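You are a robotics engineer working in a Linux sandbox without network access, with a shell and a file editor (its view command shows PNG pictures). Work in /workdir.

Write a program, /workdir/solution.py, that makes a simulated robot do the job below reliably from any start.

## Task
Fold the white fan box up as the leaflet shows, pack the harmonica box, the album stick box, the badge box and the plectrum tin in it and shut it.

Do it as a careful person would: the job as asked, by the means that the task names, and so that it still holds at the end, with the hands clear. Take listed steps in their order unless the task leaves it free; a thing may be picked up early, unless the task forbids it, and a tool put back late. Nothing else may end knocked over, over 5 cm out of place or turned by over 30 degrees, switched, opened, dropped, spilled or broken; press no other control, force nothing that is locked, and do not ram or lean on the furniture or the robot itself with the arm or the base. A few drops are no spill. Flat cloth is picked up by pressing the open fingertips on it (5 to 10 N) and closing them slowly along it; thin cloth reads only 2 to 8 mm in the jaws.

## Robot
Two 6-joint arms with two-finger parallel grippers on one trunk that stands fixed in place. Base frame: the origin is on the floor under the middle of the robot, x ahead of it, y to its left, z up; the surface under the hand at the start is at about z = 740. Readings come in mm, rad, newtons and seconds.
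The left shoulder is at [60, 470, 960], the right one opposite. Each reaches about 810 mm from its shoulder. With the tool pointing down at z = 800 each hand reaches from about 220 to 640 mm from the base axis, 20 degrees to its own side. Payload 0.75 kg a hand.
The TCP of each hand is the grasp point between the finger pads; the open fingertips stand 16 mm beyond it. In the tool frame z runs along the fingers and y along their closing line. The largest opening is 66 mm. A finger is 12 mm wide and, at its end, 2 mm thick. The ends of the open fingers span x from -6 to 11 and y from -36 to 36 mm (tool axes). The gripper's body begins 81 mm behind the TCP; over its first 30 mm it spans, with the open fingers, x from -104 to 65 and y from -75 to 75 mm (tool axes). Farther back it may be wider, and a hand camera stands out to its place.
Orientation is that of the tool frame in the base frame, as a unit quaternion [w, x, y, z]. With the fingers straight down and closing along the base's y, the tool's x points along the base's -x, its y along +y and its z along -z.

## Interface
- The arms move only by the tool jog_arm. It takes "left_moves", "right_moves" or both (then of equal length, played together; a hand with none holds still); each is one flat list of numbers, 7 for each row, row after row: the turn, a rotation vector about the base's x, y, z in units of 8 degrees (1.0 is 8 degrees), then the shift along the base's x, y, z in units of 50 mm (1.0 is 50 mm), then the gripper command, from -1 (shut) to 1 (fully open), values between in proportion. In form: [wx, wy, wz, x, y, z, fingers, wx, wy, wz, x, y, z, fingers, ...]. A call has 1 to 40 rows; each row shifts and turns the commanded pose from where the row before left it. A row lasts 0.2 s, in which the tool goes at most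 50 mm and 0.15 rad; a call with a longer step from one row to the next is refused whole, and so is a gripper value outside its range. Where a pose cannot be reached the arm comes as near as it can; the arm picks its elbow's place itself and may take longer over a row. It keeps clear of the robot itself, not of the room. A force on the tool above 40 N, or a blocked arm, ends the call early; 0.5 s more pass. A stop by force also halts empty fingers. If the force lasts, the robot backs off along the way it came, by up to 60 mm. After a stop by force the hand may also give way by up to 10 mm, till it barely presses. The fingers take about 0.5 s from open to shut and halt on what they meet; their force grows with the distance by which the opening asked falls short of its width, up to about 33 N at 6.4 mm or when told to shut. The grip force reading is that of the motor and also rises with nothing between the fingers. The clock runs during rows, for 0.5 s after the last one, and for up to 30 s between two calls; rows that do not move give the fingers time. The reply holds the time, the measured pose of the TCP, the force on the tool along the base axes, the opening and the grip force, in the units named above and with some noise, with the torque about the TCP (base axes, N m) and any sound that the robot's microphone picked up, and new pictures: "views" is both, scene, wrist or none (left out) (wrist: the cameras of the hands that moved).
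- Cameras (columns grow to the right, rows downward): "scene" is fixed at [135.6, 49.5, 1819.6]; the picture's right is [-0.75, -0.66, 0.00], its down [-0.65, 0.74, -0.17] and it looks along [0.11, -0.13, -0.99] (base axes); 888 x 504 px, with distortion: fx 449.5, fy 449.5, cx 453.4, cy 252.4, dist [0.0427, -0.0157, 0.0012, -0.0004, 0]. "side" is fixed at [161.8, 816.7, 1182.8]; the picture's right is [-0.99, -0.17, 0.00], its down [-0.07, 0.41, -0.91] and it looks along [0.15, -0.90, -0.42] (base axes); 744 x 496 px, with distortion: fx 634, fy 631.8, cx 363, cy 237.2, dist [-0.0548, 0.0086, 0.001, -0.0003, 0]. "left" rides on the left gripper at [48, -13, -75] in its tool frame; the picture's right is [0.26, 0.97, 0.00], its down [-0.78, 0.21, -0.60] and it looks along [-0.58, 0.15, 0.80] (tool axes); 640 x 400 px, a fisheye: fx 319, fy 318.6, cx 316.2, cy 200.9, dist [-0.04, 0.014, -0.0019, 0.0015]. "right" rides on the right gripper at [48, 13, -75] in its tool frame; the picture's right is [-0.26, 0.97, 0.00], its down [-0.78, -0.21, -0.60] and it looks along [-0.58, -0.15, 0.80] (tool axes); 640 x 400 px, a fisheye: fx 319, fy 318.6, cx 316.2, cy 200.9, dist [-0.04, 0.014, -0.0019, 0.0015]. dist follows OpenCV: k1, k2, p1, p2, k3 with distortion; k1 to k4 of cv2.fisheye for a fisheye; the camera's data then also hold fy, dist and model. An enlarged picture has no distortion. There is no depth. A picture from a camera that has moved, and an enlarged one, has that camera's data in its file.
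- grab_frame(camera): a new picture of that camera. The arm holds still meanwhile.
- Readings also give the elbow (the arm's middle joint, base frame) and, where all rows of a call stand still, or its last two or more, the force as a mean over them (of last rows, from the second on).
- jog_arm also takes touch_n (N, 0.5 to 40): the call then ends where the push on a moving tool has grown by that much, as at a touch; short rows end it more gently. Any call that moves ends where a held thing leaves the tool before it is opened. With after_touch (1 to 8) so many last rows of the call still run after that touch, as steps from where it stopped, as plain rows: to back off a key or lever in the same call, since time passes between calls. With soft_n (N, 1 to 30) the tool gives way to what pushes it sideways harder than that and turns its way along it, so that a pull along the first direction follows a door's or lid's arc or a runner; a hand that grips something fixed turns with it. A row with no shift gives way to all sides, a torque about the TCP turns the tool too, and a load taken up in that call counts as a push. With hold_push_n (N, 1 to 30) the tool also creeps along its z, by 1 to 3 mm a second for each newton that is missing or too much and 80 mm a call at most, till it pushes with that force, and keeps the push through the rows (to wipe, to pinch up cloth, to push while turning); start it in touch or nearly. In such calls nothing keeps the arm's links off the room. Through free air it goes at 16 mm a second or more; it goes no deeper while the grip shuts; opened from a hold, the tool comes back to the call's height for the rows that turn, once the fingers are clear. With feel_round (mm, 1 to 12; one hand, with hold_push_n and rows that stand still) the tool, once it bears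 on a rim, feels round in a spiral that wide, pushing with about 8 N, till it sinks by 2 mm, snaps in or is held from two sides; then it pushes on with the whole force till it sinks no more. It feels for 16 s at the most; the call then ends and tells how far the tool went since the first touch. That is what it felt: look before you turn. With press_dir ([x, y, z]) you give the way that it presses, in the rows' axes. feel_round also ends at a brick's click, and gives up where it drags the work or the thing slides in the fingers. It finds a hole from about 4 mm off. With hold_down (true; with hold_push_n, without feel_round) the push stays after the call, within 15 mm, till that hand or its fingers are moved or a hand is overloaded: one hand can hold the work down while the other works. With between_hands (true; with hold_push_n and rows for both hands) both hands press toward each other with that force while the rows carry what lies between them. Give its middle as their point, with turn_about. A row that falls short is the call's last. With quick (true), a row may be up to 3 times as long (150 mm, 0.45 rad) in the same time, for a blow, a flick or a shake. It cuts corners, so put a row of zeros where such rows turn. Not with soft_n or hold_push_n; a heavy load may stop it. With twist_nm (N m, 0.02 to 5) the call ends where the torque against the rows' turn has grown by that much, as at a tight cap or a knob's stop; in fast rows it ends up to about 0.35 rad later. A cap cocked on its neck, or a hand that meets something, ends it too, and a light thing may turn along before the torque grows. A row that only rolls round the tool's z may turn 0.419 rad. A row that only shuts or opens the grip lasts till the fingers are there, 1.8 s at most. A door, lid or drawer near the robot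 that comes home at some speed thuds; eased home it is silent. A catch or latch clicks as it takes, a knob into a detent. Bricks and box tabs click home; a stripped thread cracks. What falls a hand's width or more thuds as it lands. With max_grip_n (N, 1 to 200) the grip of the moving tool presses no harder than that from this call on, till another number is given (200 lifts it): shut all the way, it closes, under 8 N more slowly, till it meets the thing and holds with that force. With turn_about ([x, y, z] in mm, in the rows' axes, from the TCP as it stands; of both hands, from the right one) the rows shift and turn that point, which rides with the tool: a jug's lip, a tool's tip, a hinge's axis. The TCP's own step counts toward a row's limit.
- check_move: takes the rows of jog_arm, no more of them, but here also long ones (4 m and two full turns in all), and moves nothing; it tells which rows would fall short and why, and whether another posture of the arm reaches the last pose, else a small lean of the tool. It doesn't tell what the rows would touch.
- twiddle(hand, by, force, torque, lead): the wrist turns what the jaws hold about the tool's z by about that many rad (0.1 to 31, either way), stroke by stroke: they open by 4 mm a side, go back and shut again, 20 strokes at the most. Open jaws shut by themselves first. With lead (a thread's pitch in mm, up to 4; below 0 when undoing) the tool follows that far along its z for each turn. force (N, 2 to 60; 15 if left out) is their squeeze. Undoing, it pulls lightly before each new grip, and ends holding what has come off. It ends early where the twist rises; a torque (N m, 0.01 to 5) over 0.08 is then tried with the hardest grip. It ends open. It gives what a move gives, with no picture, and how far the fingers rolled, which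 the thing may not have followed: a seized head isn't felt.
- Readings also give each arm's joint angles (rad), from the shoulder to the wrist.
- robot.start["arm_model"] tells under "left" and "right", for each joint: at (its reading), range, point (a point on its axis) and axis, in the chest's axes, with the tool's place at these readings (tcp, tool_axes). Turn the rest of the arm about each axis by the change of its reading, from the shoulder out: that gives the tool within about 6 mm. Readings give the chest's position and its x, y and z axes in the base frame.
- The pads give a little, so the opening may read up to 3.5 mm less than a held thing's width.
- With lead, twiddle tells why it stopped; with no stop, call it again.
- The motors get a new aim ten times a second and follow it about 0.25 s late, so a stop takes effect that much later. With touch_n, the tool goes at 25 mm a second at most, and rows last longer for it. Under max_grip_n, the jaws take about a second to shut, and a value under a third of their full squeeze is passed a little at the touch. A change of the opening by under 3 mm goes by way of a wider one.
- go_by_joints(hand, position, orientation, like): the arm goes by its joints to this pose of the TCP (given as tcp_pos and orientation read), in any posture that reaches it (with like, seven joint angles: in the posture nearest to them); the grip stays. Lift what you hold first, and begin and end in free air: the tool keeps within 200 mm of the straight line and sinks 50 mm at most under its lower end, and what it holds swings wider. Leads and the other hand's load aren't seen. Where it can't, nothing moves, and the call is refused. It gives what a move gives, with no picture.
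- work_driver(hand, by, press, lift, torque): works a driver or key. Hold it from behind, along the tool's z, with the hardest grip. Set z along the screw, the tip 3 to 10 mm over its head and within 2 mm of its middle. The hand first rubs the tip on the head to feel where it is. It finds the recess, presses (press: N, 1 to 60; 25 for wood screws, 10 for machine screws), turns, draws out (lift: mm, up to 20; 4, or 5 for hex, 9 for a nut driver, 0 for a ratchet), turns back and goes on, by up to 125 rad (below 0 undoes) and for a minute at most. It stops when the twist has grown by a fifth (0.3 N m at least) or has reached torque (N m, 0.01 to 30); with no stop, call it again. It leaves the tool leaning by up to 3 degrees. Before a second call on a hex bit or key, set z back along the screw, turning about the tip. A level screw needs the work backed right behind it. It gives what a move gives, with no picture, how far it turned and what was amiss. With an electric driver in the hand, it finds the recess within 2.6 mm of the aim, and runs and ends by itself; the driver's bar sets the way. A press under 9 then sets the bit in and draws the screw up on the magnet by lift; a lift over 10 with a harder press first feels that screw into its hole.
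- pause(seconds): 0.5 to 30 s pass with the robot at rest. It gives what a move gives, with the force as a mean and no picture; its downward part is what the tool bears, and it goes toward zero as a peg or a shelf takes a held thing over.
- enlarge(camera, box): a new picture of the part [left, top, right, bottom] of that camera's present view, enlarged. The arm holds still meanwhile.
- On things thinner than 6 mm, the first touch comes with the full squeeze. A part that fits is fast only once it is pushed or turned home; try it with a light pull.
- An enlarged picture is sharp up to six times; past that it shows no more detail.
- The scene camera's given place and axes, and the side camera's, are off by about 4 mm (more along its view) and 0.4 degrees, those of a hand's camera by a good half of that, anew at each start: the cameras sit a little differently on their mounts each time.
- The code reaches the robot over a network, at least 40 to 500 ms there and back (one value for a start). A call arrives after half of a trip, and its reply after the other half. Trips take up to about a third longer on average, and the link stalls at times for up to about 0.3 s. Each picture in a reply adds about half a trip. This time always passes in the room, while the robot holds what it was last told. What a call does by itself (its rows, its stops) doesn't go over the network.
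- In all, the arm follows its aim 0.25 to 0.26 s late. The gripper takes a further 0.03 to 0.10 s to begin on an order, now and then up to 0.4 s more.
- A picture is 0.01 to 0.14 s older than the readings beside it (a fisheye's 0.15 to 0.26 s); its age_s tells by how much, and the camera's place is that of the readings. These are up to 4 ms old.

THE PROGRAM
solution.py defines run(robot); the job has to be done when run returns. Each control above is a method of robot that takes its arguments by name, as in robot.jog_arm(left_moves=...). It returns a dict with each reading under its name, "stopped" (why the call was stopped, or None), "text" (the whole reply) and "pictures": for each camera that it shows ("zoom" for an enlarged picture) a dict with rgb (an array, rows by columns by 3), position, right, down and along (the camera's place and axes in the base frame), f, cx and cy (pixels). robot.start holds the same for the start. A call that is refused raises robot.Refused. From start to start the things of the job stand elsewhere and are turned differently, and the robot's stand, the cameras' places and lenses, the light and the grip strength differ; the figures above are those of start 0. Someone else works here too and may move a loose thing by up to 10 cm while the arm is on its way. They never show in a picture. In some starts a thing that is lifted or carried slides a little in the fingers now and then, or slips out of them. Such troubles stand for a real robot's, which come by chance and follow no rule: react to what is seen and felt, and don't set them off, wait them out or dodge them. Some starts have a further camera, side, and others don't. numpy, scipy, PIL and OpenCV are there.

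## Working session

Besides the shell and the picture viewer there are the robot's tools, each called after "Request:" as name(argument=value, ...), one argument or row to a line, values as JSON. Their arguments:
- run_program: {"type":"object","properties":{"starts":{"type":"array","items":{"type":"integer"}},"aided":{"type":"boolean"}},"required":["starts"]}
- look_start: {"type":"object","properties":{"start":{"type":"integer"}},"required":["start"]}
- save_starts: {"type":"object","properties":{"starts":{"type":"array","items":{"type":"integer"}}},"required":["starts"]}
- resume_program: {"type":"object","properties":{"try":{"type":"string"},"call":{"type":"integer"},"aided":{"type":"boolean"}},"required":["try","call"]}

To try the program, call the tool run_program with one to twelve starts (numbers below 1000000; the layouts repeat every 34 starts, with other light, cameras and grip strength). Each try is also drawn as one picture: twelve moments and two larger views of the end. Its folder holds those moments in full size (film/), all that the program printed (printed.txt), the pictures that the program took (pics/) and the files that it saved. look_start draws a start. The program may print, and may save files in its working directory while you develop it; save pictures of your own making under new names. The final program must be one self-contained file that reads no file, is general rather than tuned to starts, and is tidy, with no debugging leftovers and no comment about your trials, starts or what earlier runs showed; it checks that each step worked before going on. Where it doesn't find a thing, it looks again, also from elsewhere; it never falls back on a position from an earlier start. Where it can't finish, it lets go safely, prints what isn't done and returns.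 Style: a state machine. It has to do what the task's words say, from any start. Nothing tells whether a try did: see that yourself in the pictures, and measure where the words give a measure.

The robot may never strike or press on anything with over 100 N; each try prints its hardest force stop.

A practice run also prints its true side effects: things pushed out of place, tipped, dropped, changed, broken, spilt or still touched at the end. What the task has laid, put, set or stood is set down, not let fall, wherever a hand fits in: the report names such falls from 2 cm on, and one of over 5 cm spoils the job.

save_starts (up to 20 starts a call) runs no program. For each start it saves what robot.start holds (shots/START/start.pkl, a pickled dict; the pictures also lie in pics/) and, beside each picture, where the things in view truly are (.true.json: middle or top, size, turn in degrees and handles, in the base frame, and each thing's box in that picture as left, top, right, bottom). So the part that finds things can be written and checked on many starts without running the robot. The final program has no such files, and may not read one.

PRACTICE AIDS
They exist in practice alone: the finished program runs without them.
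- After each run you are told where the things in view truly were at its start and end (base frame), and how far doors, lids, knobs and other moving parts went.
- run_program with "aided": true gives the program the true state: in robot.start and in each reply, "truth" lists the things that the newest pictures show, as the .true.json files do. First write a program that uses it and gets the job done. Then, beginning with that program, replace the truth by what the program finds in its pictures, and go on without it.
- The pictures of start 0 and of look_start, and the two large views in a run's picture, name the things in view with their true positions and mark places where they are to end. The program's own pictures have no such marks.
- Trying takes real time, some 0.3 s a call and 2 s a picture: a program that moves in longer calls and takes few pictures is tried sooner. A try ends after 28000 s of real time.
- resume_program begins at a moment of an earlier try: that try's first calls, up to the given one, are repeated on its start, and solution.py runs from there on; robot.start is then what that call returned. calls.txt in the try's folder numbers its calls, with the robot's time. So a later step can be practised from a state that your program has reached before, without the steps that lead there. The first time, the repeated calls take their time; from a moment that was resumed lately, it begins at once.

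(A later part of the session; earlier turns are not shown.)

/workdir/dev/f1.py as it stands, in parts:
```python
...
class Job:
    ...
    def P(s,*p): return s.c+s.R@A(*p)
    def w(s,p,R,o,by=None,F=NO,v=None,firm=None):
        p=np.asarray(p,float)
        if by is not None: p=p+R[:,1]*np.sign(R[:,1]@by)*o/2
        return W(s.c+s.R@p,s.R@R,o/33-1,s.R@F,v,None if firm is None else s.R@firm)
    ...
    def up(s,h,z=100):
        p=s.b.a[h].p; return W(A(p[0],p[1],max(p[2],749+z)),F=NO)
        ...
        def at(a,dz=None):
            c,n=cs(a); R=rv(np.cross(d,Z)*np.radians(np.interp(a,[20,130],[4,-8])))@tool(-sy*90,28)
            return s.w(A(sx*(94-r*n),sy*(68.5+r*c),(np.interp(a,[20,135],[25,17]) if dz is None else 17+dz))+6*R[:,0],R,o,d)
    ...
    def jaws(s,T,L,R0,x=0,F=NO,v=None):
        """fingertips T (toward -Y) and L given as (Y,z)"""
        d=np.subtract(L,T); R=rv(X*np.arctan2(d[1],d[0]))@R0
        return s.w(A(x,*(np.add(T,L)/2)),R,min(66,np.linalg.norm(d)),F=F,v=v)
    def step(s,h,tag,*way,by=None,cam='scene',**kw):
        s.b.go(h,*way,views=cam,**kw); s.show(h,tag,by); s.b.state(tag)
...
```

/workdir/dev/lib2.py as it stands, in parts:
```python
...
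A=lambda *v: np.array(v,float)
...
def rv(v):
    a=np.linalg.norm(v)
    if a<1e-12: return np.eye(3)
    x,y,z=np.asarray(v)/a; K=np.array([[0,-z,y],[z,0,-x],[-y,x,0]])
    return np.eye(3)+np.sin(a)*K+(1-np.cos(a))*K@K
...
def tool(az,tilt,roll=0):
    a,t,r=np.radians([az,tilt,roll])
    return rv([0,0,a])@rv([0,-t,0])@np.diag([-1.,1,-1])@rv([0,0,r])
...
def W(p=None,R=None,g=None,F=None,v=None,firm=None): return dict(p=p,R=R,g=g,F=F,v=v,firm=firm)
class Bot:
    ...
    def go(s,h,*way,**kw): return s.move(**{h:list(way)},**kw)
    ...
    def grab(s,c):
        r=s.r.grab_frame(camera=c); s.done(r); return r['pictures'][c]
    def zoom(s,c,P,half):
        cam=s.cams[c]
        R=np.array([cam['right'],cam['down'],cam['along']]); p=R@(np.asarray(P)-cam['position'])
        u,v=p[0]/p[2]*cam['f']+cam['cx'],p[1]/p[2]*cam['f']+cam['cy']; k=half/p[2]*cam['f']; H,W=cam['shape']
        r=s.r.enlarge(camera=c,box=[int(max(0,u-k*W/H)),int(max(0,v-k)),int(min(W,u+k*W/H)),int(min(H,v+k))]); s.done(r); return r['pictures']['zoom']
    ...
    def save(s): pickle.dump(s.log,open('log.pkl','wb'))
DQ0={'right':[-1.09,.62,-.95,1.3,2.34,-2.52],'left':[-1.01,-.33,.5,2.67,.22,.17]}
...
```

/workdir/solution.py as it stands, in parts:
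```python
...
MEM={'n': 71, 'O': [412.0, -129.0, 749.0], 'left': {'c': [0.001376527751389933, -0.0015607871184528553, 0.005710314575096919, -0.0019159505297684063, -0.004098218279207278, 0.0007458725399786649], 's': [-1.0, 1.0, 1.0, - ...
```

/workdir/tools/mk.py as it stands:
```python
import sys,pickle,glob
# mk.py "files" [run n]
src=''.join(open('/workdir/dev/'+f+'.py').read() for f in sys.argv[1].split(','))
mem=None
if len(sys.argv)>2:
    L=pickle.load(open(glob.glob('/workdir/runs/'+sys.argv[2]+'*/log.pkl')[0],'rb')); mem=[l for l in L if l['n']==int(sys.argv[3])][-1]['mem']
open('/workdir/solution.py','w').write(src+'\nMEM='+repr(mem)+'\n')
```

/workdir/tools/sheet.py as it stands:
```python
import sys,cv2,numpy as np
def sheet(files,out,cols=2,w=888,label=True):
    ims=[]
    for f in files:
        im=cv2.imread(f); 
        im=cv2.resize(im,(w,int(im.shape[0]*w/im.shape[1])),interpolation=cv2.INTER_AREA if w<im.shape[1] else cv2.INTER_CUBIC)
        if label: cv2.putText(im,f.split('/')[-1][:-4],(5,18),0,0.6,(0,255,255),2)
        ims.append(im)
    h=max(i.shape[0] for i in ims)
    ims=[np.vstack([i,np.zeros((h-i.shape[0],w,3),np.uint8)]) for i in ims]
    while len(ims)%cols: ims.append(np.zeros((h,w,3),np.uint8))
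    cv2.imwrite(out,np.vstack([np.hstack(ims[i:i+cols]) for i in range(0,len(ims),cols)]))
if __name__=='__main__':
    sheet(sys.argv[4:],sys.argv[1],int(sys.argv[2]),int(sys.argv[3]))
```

```bash
cd /workdir; cat dev/model.py; ls start0/pics; ls runs | tail -12; ls runs/043_start0 runs/043_start0/pics; cat runs/043_start0/printed.txt | tail -50; ls pics
```

```text
def project(c,P):
    p=(np.asarray(P,float)-c['position'])@np.array([c['right'],c['down'],c['along']]).T
    d=c.get('dist')
    if d is not None and c.get('model')=='fisheye':
        r=np.hypot(p[...,0],p[...,1]); th=np.arctan2(r,p[...,2]); t2=th*th
        s=th*(1+t2*(d[0]+t2*(d[1]+t2*(d[2]+t2*d[3]))))/np.maximum(r,1e-9); x=p[...,0]*s; y=p[...,1]*s
    else:
        z=np.maximum(p[...,2],1e-3); x=p[...,0]/z; y=p[...,1]/z
        if d is not None:
            r2=np.minimum(x*x+y*y,2); k=1+r2*(d[0]+r2*(d[1]+r2*d[4]))
            x,y=x*k+2*d[2]*x*y+d[3]*(r2+2*x*x), y*k+d[2]*(r2+2*y*y)+2*d[3]*x*y
    return np.stack([x*c['f']+c['cx'],y*c.get('fy',c['f'])+c['cy']],-1)
HALF=[(67.3,297.7),(79,256.5),(85,255.5),(85,248),(127,232),(127,175.3),(117.7,157.3),(109.7,145.2),(101,135.7),(92.2,130.3),(85,128.6),(85,123.5),(88.7,122.6),(88.7,72),(92.3,69),(92.3,126),(127.5,126),(137.6,105.4),(137.4,69.3),(139.4,68.3),(139.4,-68.2),(137.4,-68.8),(137.4,-108.4),(127.4,-128),(92.2,-128),(92.2,-68.7),(90,-76),(90,-122.6),(85.5,-123),(82.6,-178.2),(67,-178.2),(63.8,-181.3),(33.5,-181.3),(31,-178.2)]
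OUT=HALF+[(-x,y) for x,y in HALF[::-1]]
SLOTS=[[(30.2,-62.8),(30.2,-68),(67.2,-68),(67.2,-62.8)],[(-67.2,-62.8),(-67.2,-68),(-30.2,-68),(-30.2,-62.8)]]
def flat_edges(step=4):
    P=[];N=[]
    for poly in [OUT]+SLOTS:
        for a,b in zip(poly,poly[1:]+poly[:1]):
            a,b=np.array(a),np.array(b); L=np.linalg.norm(b-a)
            if L<4: continue
            t=(b-a)/L; n=max(1,int(L/step))
            for i in range(n): P.append([*(a+(b-a)*(i+.5)/n),3]); N.append([-t[1],t[0],0])
    return np.array(P),np.array(N)
def moved(c,w,t,about):
    R=rv(w); d=dict(c); d['position']=about+R@(c['position']-about)+t
    for k in('right','down','along'): d[k]=R@c[k]
    return d
000_left.json
000_left.png
000_right.json
000_right.png
000_scene.json
000_scene.png
000_side.json
000_side.png
032_start0
033_start0
034_start0
035_start0
036_start0
037_start0
038_start0
039_start0
040_start0
041_start0
042_start0
043_start0
runs/043_start0:
calls.txt
film
film.png
log.pkl
pics
printed.txt
solution.py

runs/043_start0/pics:
096_scene.json
096_scene.png
097_scene.json
097_scene.png
102_scene.json
102_scene.png
105_scene.json
105_scene.png
106_scene.json
106_scene.png
107_scene.json
107_scene.png
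108_scene.json
108_scene.png
109_scene.json
109_scene.png
110_scene.json
110_scene.png
112_scene.json
112_scene.png
113_scene.json
113_scene.png
114_scene.json
114_scene.png
115_zoom.json
115_zoom.png
116_scene.json
116_scene.png
117_scene.json
117_scene.png
118_zoom.json
118_zoom.png
119_scene.json
119_scene.png
120_scene.json
120_scene.png
121_zoom.json
121_zoom.png
122_scene.json
122_scene.png
123_scene.json
123_scene.png
124_zoom.json
124_zoom.png
125_scene.json
125_scene.png
126_zoom.json
126_zoom.png
127_zoom.json
127_zoom.png
[75] edge r [   5.8 -179.9    0.8] err [ 0.2 -1.8  0.1] F [-1.8 -9.9  3.4] w 65.9 t 121.2
[76] primed r [   4.  -183.5    4.4] err [-2.   0.6 -1.6] F [ 2.2  0.6 -1.3] w 64.4 t 123.0
[76] primed box [-7. 15.  1.] -1.0 0 {'rbe': 61, 'lbe': 56, 'rs': 62, 'ls': 66, 'fw': 1, 'lfe': 64, 'rfe': 66}
[78] edge r [   4.3 -179.4    1.1] err [-1.3 -1.5  0.1] F [-1.1 -9.4  2.2] w 65.3 t 125.9
[79] end up r [   4.5 -174.8   28.8] err [ 0.3 -3.2 -0.5] F [-0.8 -9.9 -0.7] w 65.4 t 128.0
[79] end up box [-7. 15.  1.] 0.0 0 {'rbe': 61, 'lbe': 56, 'rs': 62, 'ls': 66, 'iw': 8, 'wt': 9, 'fw': 7, 'lfe': 64, 'rfe': 66}
[80] bend r [  5.1 -97.1  62.4] err [0.7 0.3 0.5] F [-0.6 -5.7  1.4] w 64.7 t 131.4
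[80] bend box [-7. 16.  1.] 0.0 0 {'rbe': 61, 'lbe': 56, 'rs': 62, 'ls': 66, 'iw': 11, 'wt': 94, 'fw': 14, 'lfe': 65, 'rfe': 66}
[81] corner r [   7.1 -119.5    1. ] err [ 2.9 -5.9 -0.3] F [-3.1 -9.   4.4] w 65.2 t 136.1
[81] corner box [-7. 16.  1.] 0.0 0 {'rbe': 61, 'lbe': 56, 'rs': 62, 'ls': 66, 'iw': 1, 'wt': 51, 'fw': 10, 'lfe': 65, 'rfe': 67}
[82] front r [  6.7 -78.6  43. ] err [ 2.4 -5.3 -0.2] F [-3.1 -5.7  1.3] w 64.7 t 138.9
[82] front box [-7. 16.  1.] 0.0 0 {'rbe': 61, 'lbe': 56, 'rs': 62, 'ls': 66, 'wt': 41, 'fw': 83, 'lfe': 93, 'rfe': 93}
[83] free r [   3.7 -183.4   44.8] err [-0.4  0.9 -1.5] F [ 2.8  2.1 -0.9] w 64.5 t 142.1
[83] free box [-7. 16.  1.] 0.0 0 {'rbe': 61, 'lbe': 56, 'rs': 62, 'ls': 61, 'wt': 38, 'fw': 34, 'lfe': 93, 'rfe': 70}
[84] before roll box [-7. 16.  1.] 0.0 0 {'rbe': 61, 'lbe': 56, 'rs': 62, 'ls': 61, 'wt': 38, 'fw': 34, 'lfe': 93, 'rfe': 70}
[86] roll (-121, 44) (-90, 74) r [   2.4 -122.2   44.6] err [ 2.5 -1.3  0.5] F [-2.4 -1.4  1.5] w 42.8 t 147.6
[86] roll (-121, 44) (-90, 74) box [-7. 16.  1.] 0.0 0 {'rbe': 61, 'lbe': 56, 'rs': 62, 'ls': 61, 'iw': 1, 'wt': 58, 'fw': 55, 'lfe': 69, 'rfe': 70}
[87] roll (-95, 44) (-65, 74) r [  2.4 -96.3  43.6] err [ 2.6 -1.2 -0.2] F [-3.3 -2.6  3.2] w 42.8 t 149.2
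[87] roll (-95, 44) (-65, 74) box [-7. 16.  1.] 0.0 0 {'rbe': 61, 'lbe': 56, 'rs': 63, 'ls': 61, 'iw': 2, 'wt': 61, 'fw': 72, 'lfe': 89, 'rfe': 88}
[88] roll (-80, 38) (-48, 70) r [  4.  -79.7  39. ] err [4.3 0.  1.1] F [-1.  -2.3  4.2] w 45.0 t 151.1
[88] roll (-80, 38) (-48, 70) box [-7. 16.  1.] 0.0 0 {'rbe': 61, 'lbe': 56, 'rs': 65, 'ls': 61, 'iw': 4, 'wt': 62, 'fw': 84, 'lfe': 109, 'rfe': 108}
[90] roll (-75, 32) (-40, 63) r [  4.5 -74.1  35.4] err [4.6 1.  3.8] F [-1.8 -1.7  6.3] w 47.3 t 153.1
[90] roll (-75, 32) (-40, 63) box [-7. 16.  1.] 0.0 0 {'rbe': 61, 'lbe': 56, 'rs': 69, 'ls': 61, 'iw': 4, 'wt': 63, 'fw': 91, 'lfe': 122, 'rfe': 121}
[91] roll (-75, 28) (-37, 53) r [  4.2 -71.   36.1] err [4.3 4.2 9. ] F [-0.7 -0.6  5.3] w 46.9 t 154.3
[91] roll (-75, 28) (-37, 53) box [-7. 16.  1.] 0.0 0 {'rbe': 61, 'lbe': 56, 'rs': 74, 'ls': 61, 'iw': 4, 'wt': 64, 'fw': 97, 'lfe': 133, 'rfe': 132}
[93] roll (-75, 26) (-40, 40) r [  5.6 -68.4  44.1] err [ 5.8  6.5 18.8] F [-13.2 -11.8  32.5] w 38.2 t 155.7
[93] roll (-75, 26) (-40, 40) box [-7. 16.  1.] 0.0 0 {'rbe': 61, 'lbe': 56, 'rs': 76, 'ls': 61, 'iw': 7, 'wt': 63, 'fw': 98, 'lfe': 138, 'rfe': 137}
   94 ['stopped in row 2 (right hand): the force on the tool passed its limit at 40 N (the readings are from after the stop); the commanded pose is now the measured one']
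  STOP stopped in row 2 (right hand): the force on the tool passed its limit at 40 N (the readings are from after the stop); the commanded pose is now the measured one
[94] roll (-74, 24) (-48, 28) r [  8.1 -66.5  53.7] err [0. 0. 0.] F [-1.3 -3.5  5.9] w 34.6 t 157.1
[94] roll (-74, 24) (-48, 28) box [-7. 16.  1.] 0.0 0 {'rbe': 61, 'lbe': 56, 'rs': 77, 'ls': 61, 'iw': 4, 'wt': 66, 'fw': 96, 'lfe': 130, 'rfe': 129}
   96 ['stopped in row 5 (right hand): the force on the tool passed its limit at 40 N (the readings are from after the stop); the commanded pose is now the measured one']
  STOP stopped in row 5 (right hand): the force on the tool passed its limit at 40 N (the readings are from after the stop); the commanded pose is now the measured one
[96] roll (-73, 22) (-57, 23) r [ 10.4 -56.7  57.9] err [0. 0. 0.] F [-0.7 -1.7  6.4] w 17.4 t 159.5
[96] roll (-73, 22) (-57, 23) box [-6. 19.  1.] 0.0 0 {'rbe': 61, 'lbe': 56, 'rs': 78, 'ls': 61, 'iw': 5, 'wt': 66, 'fw': 96, 'lfe': 130, 'rfe': 131}
[97] roll (-71, 22) (-63, 22) r [ 10.8 -46.6  58.3] err [10.7 24.4 36.6] F [-8.6 -3.8 34.7] w 8.0 t 161.5
[97] roll (-71, 22) (-63, 22) box [-6. 19.  1.] 0.0 0 {'rbe': 61, 'lbe': 56, 'rs': 79, 'ls': 61, 'iw': 5, 'wt': 69, 'fw': 96, 'lfe': 131, 'rfe': 131}
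[99] open r [  1.5 -76.8  69. ] err [ 1.4  3.1 -1. ] F [ 1.2  0.1 -0.6] w 27.8 t 163.2
[99] open box [-8. 22.  1.] -1.0 0 {'rbe': 61, 'lbe': 56, 'rs': 76, 'ls': 61, 'iw': 3, 'wt': 64, 'fw': 82, 'lfe': 100, 'rfe': 97}
```

View /workdir/start0/pics/000_scene.png

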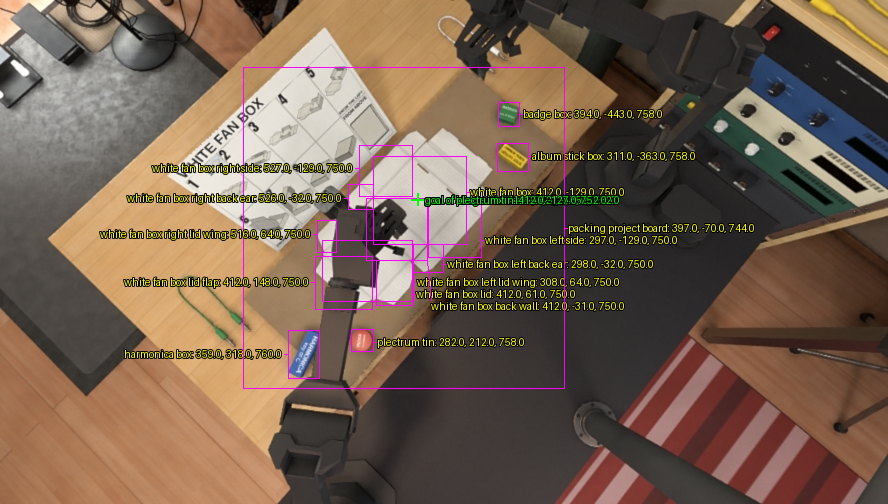

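```bash
cd /workdir; ls runs/003_start0/pics runs/004_start0/pics 2>/dev/null | head -40; ls /tmp/*.png | head -60; python3 tools/sheet.py /tmp/s.png 2 1500 runs/043_start0/pics/115_zoom.png runs/043_start0/pics/118_zoom.png runs/043_start0/pics/126_zoom.png runs/043_start0/pics/127_zoom.png
```

```text
runs/003_start0/pics:
000_left.json
000_left.png
000_right.json
000_right.png
000_scene.json
000_scene.png
000_side.json
000_side.png
001_left.json
001_left.png
001_right.json
001_right.png
001_scene.json
001_scene.png
002_zoom.json
002_zoom.png
003_zoom.json
003_zoom.png
004_zoom.json
004_zoom.png
005_zoom.json
005_zoom.png
006_zoom.json
006_zoom.png
007_zoom.json
007_zoom.png
008_zoom.json
008_zoom.png
009_zoom.json
009_zoom.png
010_zoom.json
010_zoom.png
011_zoom.json
011_zoom.png
012_zoom.json
012_zoom.png
013_zoom.json
013_zoom.png
014_zoom.json
/tmp/a.png
/tmp/b.png
/tmp/d_000_left.png
/tmp/d_000_right.png
/tmp/d_032_right.png
/tmp/d_036_right.png
/tmp/d_040_right.png
/tmp/d_043_right.png
/tmp/d_047_right.png
/tmp/d_051_right.png
/tmp/d_055_right.png
/tmp/d_059_right.png
/tmp/d_062_right.png
/tmp/d_067_left.png
/tmp/d_071_left.png
/tmp/d_074_left.png
/tmp/d_078_left.png
/tmp/d_082_left.png
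/tmp/s.png
/tmp/sheet0.png
/tmp/sheet1.png
/tmp/sheet2.png
```

View /tmp/s.png

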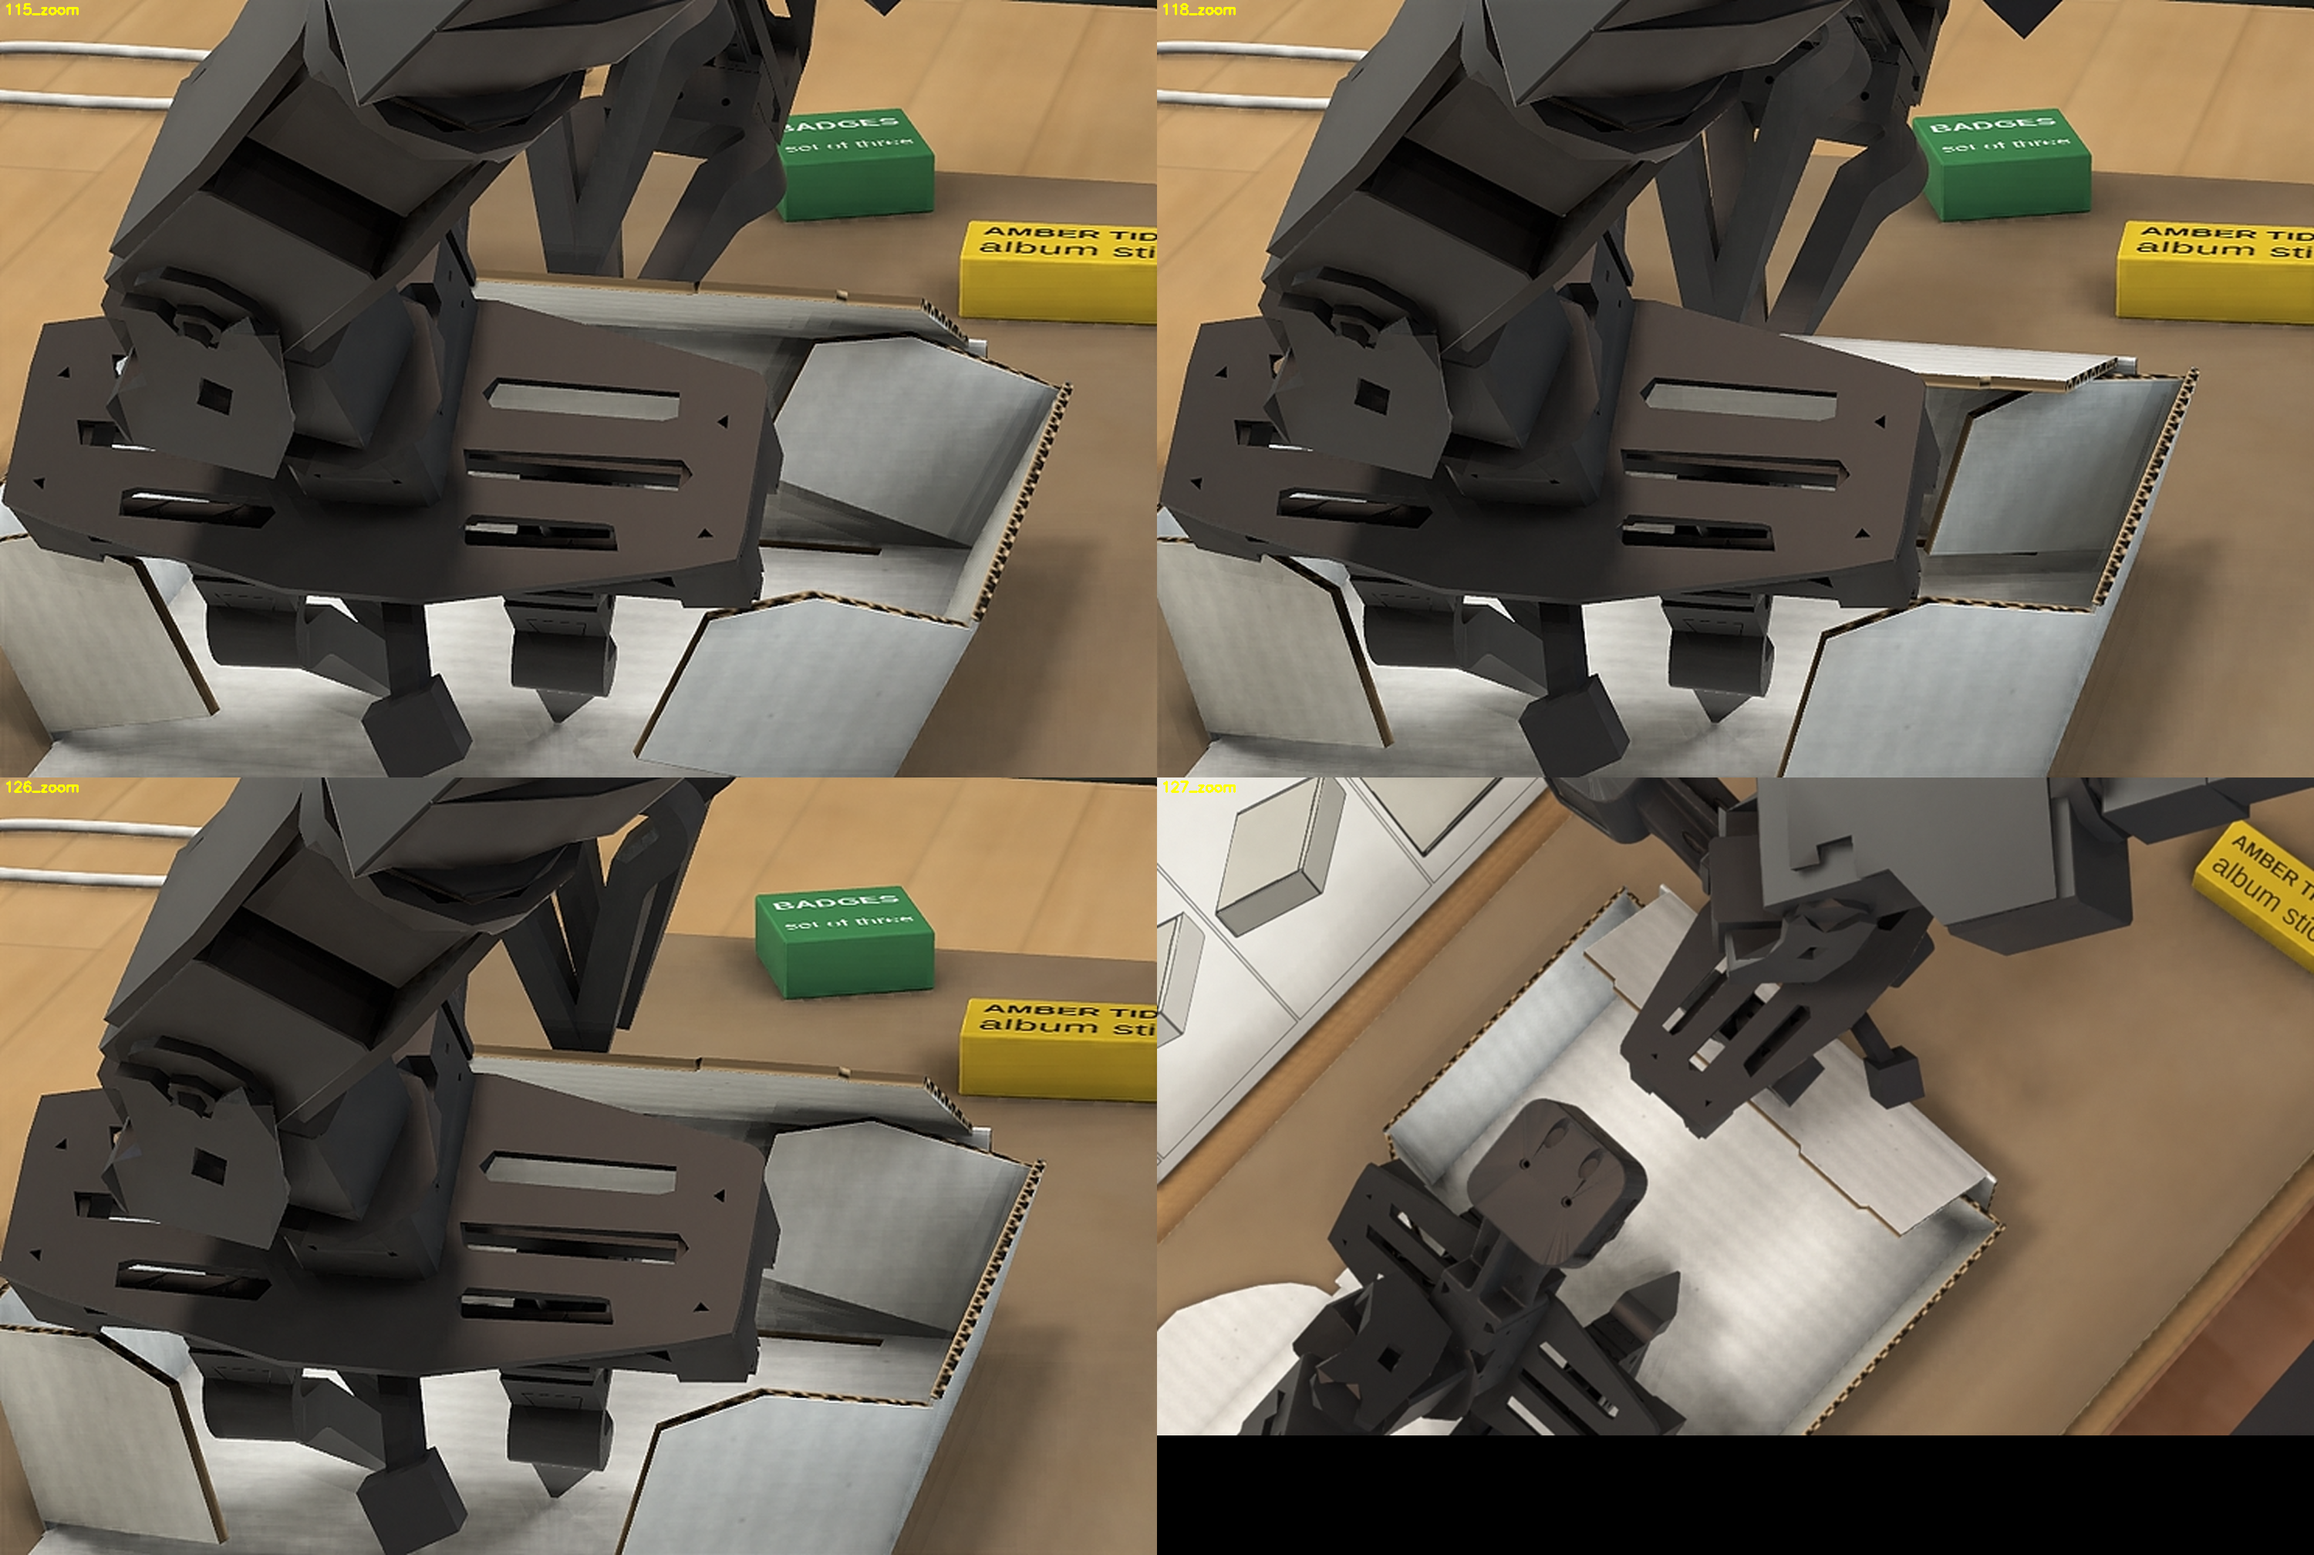

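```bash
cd /workdir
cat >> dev/f1.py <<'E'
    def clamp(s,sx,h='left',y=25,lean=15,keep=False):
        R=rv(-Y*sx*np.radians(lean))@tool(-90,35); d=sx*X; at=lambda x,z,o,v=None: s.w(A(sx*x,y,z),R,o,d,v=v)
        s.b.go(h,s.up(h,85),at(74,85,62),at(78,30,62,22),at(84,11,56,8),learn=.7)
        s.step(h,'clamp',*[at(86,11,o) for o in np.linspace(52,15,8)],rest=2,by=d)
        if not keep: s.unclamp(sx,h,y,lean)
    def unclamp(s,sx,h='left',y=25,lean=15):
        R=rv(-Y*sx*np.radians(lean))@tool(-90,35); d=sx*X; at=lambda x,z,o,v=None: s.w(A(sx*x,y,z),R,o,d,v=v)
        s.step(h,'unclamp',*[at(x,11,o) for x,o in zip(np.linspace(84,78,6),np.linspace(22,60,6))],at(74,85,62,25),by=d)
E
cat > dev/e20.py <<'E'
def run(robot):
    b=Bot(robot,DQ0,MEM); b.grab('scene'); j=s=Job(b)
    h='right'; R0=tool(0,6); J=lambda T,L,**k: s.jaws(T,L,R0,**k)
    b.go(h,J((-185,56),(-140,120)),J((-190,80),(-159,110)),J((-181,40),(-150,70)),learn=.7)
    s.step(h,'half',J((-121,44),(-90,74),v=10),J((-95,44),(-65,74),v=10),J((-78,36),(-44,72),v=8),by=Y)
    b.go('left',W(F=NO))
    s.clamp(1); b.zoom('side',s.P(0,-40,40),130)
    s.clamp(-1,keep=True); b.zoom('side',s.P(0,-40,40),130)
    for T,L,f in(((-75,32),(-32,66),1),((-74,30),(-26,54),2),((-74,26),(-29,38),3),((-74,24),(-39,26),3),((-74,20),(-50,19),3),((-73,18),(-58,17),3),((-72,17),(-63,17),3)):
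        s.step(h,f'roll {T} {L}',J(T,L,v=8,F=-f*Z),by=Y)
        if L[1] in(54,26) or L[0]==-63: b.zoom('side',s.P(0,-60,40),110)
    s.step(h,'open',J((-80,24),(-52,24)),J((-80,70),(-52,70)),by=Y); s.unclamp(-1); b.zoom('side',s.P(0,-60,40),110); b.zoom('scene',j.P(0,-30,40),130)
    b.save()
E
python3 tools/mk.py lib2,f1,e20 043 84
```

```text
(no output)
```

Request:
resume_program(
  try="043_start0",
  call=84,
  aided=true,
)

```text
start 0: the program ran to its end; ended at 183 s after 25 calls; force stops 0; side effects: none; picture: runs/044_start0/film.png
truly, at the start (base frame, mm): white fan box middle [412.0, -129.0, 750.0], turned 0.0 degrees; harmonica box middle [359.0, 318.0, 760.0], turned 108.0 degrees; white fan box inside top [412.0, -127.0, 752.0], turned 0.0 degrees; album stick box middle [311.0, -363.0, 758.0], turned -176.0 degrees; badge box middle [394.0, -443.0, 758.0], turned -158.0 degrees; plectrum tin middle [282.0, 212.0, 758.0], turned -55.0 degrees; white fan box left lid wing middle [308.0, 64.0, 750.0], turned to 0.0 degrees (shut 90.0, open 0.0); white fan box lid middle [412.0, 61.0, 750.0], turned to 0.0 degrees (shut 90.0, open 0.0); white fan box left back ear middle [298.0, -32.0, 750.0], turned to 0.0 degrees (shut 90.0, open 0.0); white fan box back wall middle [412.0, -31.0, 750.0], turned to -0.0 degrees (shut 90.0, open 0.0); packing project board middle [397.0, -70.0, 744.0], turned -90.0 degrees; white fan box lid flap middle [412.0, 148.0, 750.0], turned to 0.0 degrees (shut 90.0, open 0.0); white fan box left side middle [297.0, -129.0, 750.0], turned to 0.0 degrees (shut 90.0, open 0.0); white fan box right lid wing middle [516.0, 64.0, 750.0], turned to 0.0 degrees (shut 90.0, open 0.0); white fan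 box right back ear middle [526.0, -32.0, 750.0], turned to 0.0 degrees (shut 90.0, open 0.0); white fan box right side middle [527.0, -129.0, 750.0], turned to 0.0 degrees (shut 90.0, open 0.0)
truly, at the end (base frame, mm): white fan box middle [411.0, -109.0, 750.0], turned 1.0 degrees; harmonica box middle [359.0, 318.0, 760.0], turned 108.0 degrees; white fan box inside top [411.0, -107.0, 752.0], turned 1.0 degrees; album stick box middle [311.0, -363.0, 758.0], turned -176.0 degrees; badge box middle [394.0, -443.0, 758.0], turned -158.0 degrees; plectrum tin middle [282.0, 212.0, 758.0], turned -55.0 degrees; white fan box inner wall middle [412.0, -191.0, 809.0], turned to 52.1 degrees (shut 90.0, open 0.0); white fan box wall top middle [412.0, -213.0, 792.0], turned to 47.8 degrees (shut 90.0, open 0.0); white fan box front wall middle [412.0, -197.0, 770.0], turned to 48.9 degrees (shut 90.0, open 0.0); white fan box left front ear middle [342.0, -186.0, 783.0], turned to 73.7 degrees (shut 90.0, open 0.0); white fan box left side middle [314.0, -110.0, 775.0], turned to 73.8 degrees (shut 90.0, open 0.0); white fan box right front ear middle [480.0, -184.0, 783.0], turned to 74.3 degrees (shut 90.0, open 0.0); white fan box left back ear middle [337.0, -26.0, 782.0], turned to 56.7 degrees (shut 90.0, open 0.0); white fan box right side middle [506.0, -108.0, 775.0], turned to 74.6 degrees (shut 90.0, open 0.0); packing project board middle [397.0, -70.0, 744.0], turned -90.0 degrees; white fan box back wall middle [410.0, -11.0, 751.0], turned to 0.2 degrees (shut 90.0, open 0.0)
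truly, parts that move: white fan box left lid wing turns from 90 (shut) to 0 (open) degrees: 0 at the start, 0 to 0 on the way, 0 at the end; white fan box lid turns from 90 (shut) to 0 (open) degrees: 0 at the start, 0 to 0 on the way, 0 at the end; white fan box left back ear turns from 90 (shut) to 0 (open) degrees: 0 at the start, 0 to 56.7 on the way, 56.7 at the end; white fan box back wall turns from 90 (shut) to 0 (open) degrees: -0 at the start, -0 to 0.2 on the way, 0.2 at the end; white fan box lid flap turns from 90 (shut) to 0 (open) degrees: 0 at the start, 0 to 0 on the way, 0 at the end; white fan box left side turns from 90 (shut) to 0 (open) degrees: 0 at the start, 0 to 89.9 on the way, 73.8 at the end; white fan box right lid wing turns from 90 (shut) to 0 (open) degrees: 0 at the start, 0 to 0 on the way, 0 at the end; white fan box right back ear turns from 90 (shut) to 0 (open) degrees: 0 at the start, 0 to 61.5 on the way, 56.9 at the end
56, 'rs': 80, 'rfe': 87, 'ls': 64, 'lfe': 101}
[94] clamp l [-91.5  20.5  12.9] err [-5.2 -4.5  1.9] F [-4.2  3.1  1.9] w 14.5 t 167.2
[94] clamp box [-11.  32.   1.] 2.0 0 {'iw': 4, 'wt': 65, 'fw': 74, 'rbe': 56, 'lbe': 56, 'rs': 77, 'rfe': 85, 'ls': 85, 'lfe': 87}
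[96] roll (-75, 32) (-32, 66) r [  3.9 -75.5  35.1] err [ 4.1 -0.4  3.3] F [ 0.1 -1.7  1.5] w 55.2 t 169.0
[96] roll (-75, 32) (-32, 66) box [-10.  33.   1.] 2.0 0 {'iw': 4, 'wt': 71, 'fw': 79, 'rbe': 56, 'lbe': 56, 'rs': 78, 'rfe': 96, 'ls': 85, 'lfe': 88}
[97] roll (-74, 30) (-26, 54) r [  3.5 -71.6  34.2] err [3.7 2.7 4.6] F [-1.2 -0.1  6. ] w 54.4 t 170.8
[97] roll (-74, 30) (-26, 54) box [-10.  33.   1.] 2.0 0 {'iw': 8, 'wt': 80, 'fw': 85, 'rbe': 56, 'lbe': 56, 'rs': 84, 'rfe': 107, 'ls': 86, 'lfe': 90}
[99] roll (-74, 26) (-29, 38) r [  3.6 -70.3  34.7] err [3.8 4.1 9.4] F [-4.  -4.3 15.6] w 47.5 t 172.3
[99] roll (-74, 26) (-29, 38) box [-10.  33.   1.] 2.0 0 {'iw': 17, 'wt': 91, 'fw': 83, 'rbe': 56, 'lbe': 56, 'rs': 91, 'rfe': 99, 'ls': 89, 'lfe': 89}
[100] roll (-74, 24) (-39, 26) r [  4.8 -62.6  41.2] err [ 4.8 11.7 17.9] F [-6.  -2.7 20.9] w 35.7 t 173.5
[100] roll (-74, 24) (-39, 26) box [-9. 31.  1.] 2.0 0 {'iw': 35, 'wt': 80, 'fw': 84, 'rbe': 56, 'lbe': 56, 'rs': 91, 'rfe': 98, 'ls': 89, 'lfe': 89}
[102] roll (-74, 20) (-50, 19) r [  1.1 -71.1  20.9] err [1.2 2.4 1. ] F [-1.6  0.4  4.2] w 22.9 t 174.8
[102] roll (-74, 20) (-50, 19) box [-9. 20.  1.] 0.0 0 {'iw': 66, 'wt': 92, 'fw': 88, 'rbe': 56, 'lbe': 56, 'rs': 89, 'rfe': 89, 'ls': 89, 'lfe': 89}
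[103] roll (-73, 18) (-58, 17) r [  1.1 -70.1  20.7] err [1.2 5.1 2.7] F [-2.2 -1.1  6.4] w 19.4 t 176.3
[103] roll (-73, 18) (-58, 17) box [-9. 20.  1.] 0.0 0 {'iw': 74, 'wt': 88, 'fw': 89, 'rbe': 56, 'lbe': 56, 'rs': 89, 'rfe': 89, 'ls': 89, 'lfe': 89}
[104] roll (-72, 17) (-63, 17) r [  1.6 -69.4  20.6] err [1.6 4.7 3.7] F [1.7 4.4 2.7] w 13.3 t 177.3
[104] roll (-72, 17) (-63, 17) box [-9. 20.  1.] 0.0 0 {'iw': 99, 'wt': 73, 'fw': 89, 'rbe': 56, 'lbe': 56, 'rs': 88, 'rfe': 89, 'ls': 89, 'lfe': 89}
[106] open r [  0.4 -79.5  69.3] err [ 0.4  0.3 -0.6] F [ 1.1 -1.1 -1.9] w 27.6 t 178.9
[106] open box [-9. 20.  1.] 0.0 0 {'iw': 105, 'wt': 70, 'fw': 89, 'rbe': 56, 'lbe': 56, 'rs': 88, 'rfe': 89, 'ls': 89, 'lfe': 89}
[107] unclamp l [-74.8  23.   85.8] err [-0.6 -2.1  1.1] F [ 0.5 -1.7 -2.1] w 61.7 t 182.0
[107] unclamp box [-1. 20.  1.] 1.0 0 {'iw': 52, 'wt': 47, 'fw': 48, 'rbe': 56, 'lbe': 56, 'rs': 74, 'rfe': 74, 'ls': 73, 'lfe': 73}
```

```bash
cd /workdir; cat runs/044_start0/printed.txt | cut -c1-220; python3 tools/sheet.py /tmp/s.png 3 760 runs/044_start0/pics/*zoom.png
```

```text
[87] half r [  3.6 -80.2  36.4] err [ 3.7 -2.2  0.4] F [-2.1 -2.7  2.7] w 49.6 t 149.5
[87] half box [-7. 16.  1.] 0.0 0 {'iw': 3, 'wt': 60, 'fw': 85, 'rbe': 61, 'lbe': 56, 'rs': 65, 'rfe': 109, 'ls': 61, 'lfe': 110}
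  IK left [103.   41.   24.8] 3.6 [ 0.8  1.2  0.6  0.4  0.8 -1. ]
  IK left [104.   41.   18.2] 5.3 [ 0.8  1.2  0.6  0.4  0.7 -1. ]
  IK left [104.1  41.   17.7] 5.3 [ 0.8  1.2  0.6  0.4  0.7 -1. ]
  IK left [101.6  41.   17. ] 3.5 [ 0.8  1.2  0.6  0.4  0.7 -1. ]
[90] clamp l [91.7 27.1 11.7] err [5.6 2.2 0.7] F [ 6.7 -5.6 -0.9] w 14.8 t 157.0
[90] clamp box [-2. 24.  1.] -3.0 0 {'iw': 3, 'wt': 63, 'fw': 80, 'rbe': 56, 'lbe': 56, 'rs': 86, 'rfe': 88, 'ls': 64, 'lfe': 101}
[91] unclamp l [76.1 24.9 83.7] err [ 1.9 -0.1 -1.4] F [-0.1 -0.1 -1.5] w 61.7 t 160.2
[91] unclamp box [-2. 24.  1.] -3.0 0 {'iw': 3, 'wt': 63, 'fw': 79, 'rbe': 56, 'lbe': 56, 'rs': 80, 'rfe': 87, 'ls': 64, 'lfe': 101}
[94] clamp l [-91.5  20.5  12.9] err [-5.2 -4.5  1.9] F [-4.2  3.1  1.9] w 14.5 t 167.2
[94] clamp box [-11.  32.   1.] 2.0 0 {'iw': 4, 'wt': 65, 'fw': 74, 'rbe': 56, 'lbe': 56, 'rs': 77, 'rfe': 85, 'ls': 85, 'lfe': 87}
[96] roll (-75, 32) (-32, 66) r [  3.9 -75.5  35.1] err [ 4.1 -0.4  3.3] F [ 0.1 -1.7  1.5] w 55.2 t 169.0
[96] roll (-75, 32) (-32, 66) box [-10.  33.   1.] 2.0 0 {'iw': 4, 'wt': 71, 'fw': 79, 'rbe': 56, 'lbe': 56, 'rs': 78, 'rfe': 96, 'ls': 85, 'lfe': 88}
[97] roll (-74, 30) (-26, 54) r [  3.5 -71.6  34.2] err [3.7 2.7 4.6] F [-1.2 -0.1  6. ] w 54.4 t 170.8
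[97] roll (-74, 30) (-26, 54) box [-10.  33.   1.] 2.0 0 {'iw': 8, 'wt': 80, 'fw': 85, 'rbe': 56, 'lbe': 56, 'rs': 84, 'rfe': 107, 'ls': 86, 'lfe': 90}
[99] roll (-74, 26) (-29, 38) r [  3.6 -70.3  34.7] err [3.8 4.1 9.4] F [-4.  -4.3 15.6] w 47.5 t 172.3
[99] roll (-74, 26) (-29, 38) box [-10.  33.   1.] 2.0 0 {'iw': 17, 'wt': 91, 'fw': 83, 'rbe': 56, 'lbe': 56, 'rs': 91, 'rfe': 99, 'ls': 89, 'lfe': 89}
[100] roll (-74, 24) (-39, 26) r [  4.8 -62.6  41.2] err [ 4.8 11.7 17.9] F [-6.  -2.7 20.9] w 35.7 t 173.5
[100] roll (-74, 24) (-39, 26) box [-9. 31.  1.] 2.0 0 {'iw': 35, 'wt': 80, 'fw': 84, 'rbe': 56, 'lbe': 56, 'rs': 91, 'rfe': 98, 'ls': 89, 'lfe': 89}
[102] roll (-74, 20) (-50, 19) r [  1.1 -71.1  20.9] err [1.2 2.4 1. ] F [-1.6  0.4  4.2] w 22.9 t 174.8
[102] roll (-74, 20) (-50, 19) box [-9. 20.  1.] 0.0 0 {'iw': 66, 'wt': 92, 'fw': 88, 'rbe': 56, 'lbe': 56, 'rs': 89, 'rfe': 89, 'ls': 89, 'lfe': 89}
[103] roll (-73, 18) (-58, 17) r [  1.1 -70.1  20.7] err [1.2 5.1 2.7] F [-2.2 -1.1  6.4] w 19.4 t 176.3
[103] roll (-73, 18) (-58, 17) box [-9. 20.  1.] 0.0 0 {'iw': 74, 'wt': 88, 'fw': 89, 'rbe': 56, 'lbe': 56, 'rs': 89, 'rfe': 89, 'ls': 89, 'lfe': 89}
[104] roll (-72, 17) (-63, 17) r [  1.6 -69.4  20.6] err [1.6 4.7 3.7] F [1.7 4.4 2.7] w 13.3 t 177.3
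[104] roll (-72, 17) (-63, 17) box [-9. 20.  1.] 0.0 0 {'iw': 99, 'wt': 73, 'fw': 89, 'rbe': 56, 'lbe': 56, 'rs': 88, 'rfe': 89, 'ls': 89, 'lfe': 89}
[106] open r [  0.4 -79.5  69.3] err [ 0.4  0.3 -0.6] F [ 1.1 -1.1 -1.9] w 27.6 t 178.9
[106] open box [-9. 20.  1.] 0.0 0 {'iw': 105, 'wt': 70, 'fw': 89, 'rbe': 56, 'lbe': 56, 'rs': 88, 'rfe': 89, 'ls': 89, 'lfe': 89}
[107] unclamp l [-74.8  23.   85.8] err [-0.6 -2.1  1.1] F [ 0.5 -1.7 -2.1] w 61.7 t 182.0
[107] unclamp box [-1. 20.  1.] 1.0 0 {'iw': 52, 'wt': 47, 'fw': 48, 'rbe': 56, 'lbe': 56, 'rs': 74, 'rfe': 74, 'ls': 73, 'lfe': 73}
```

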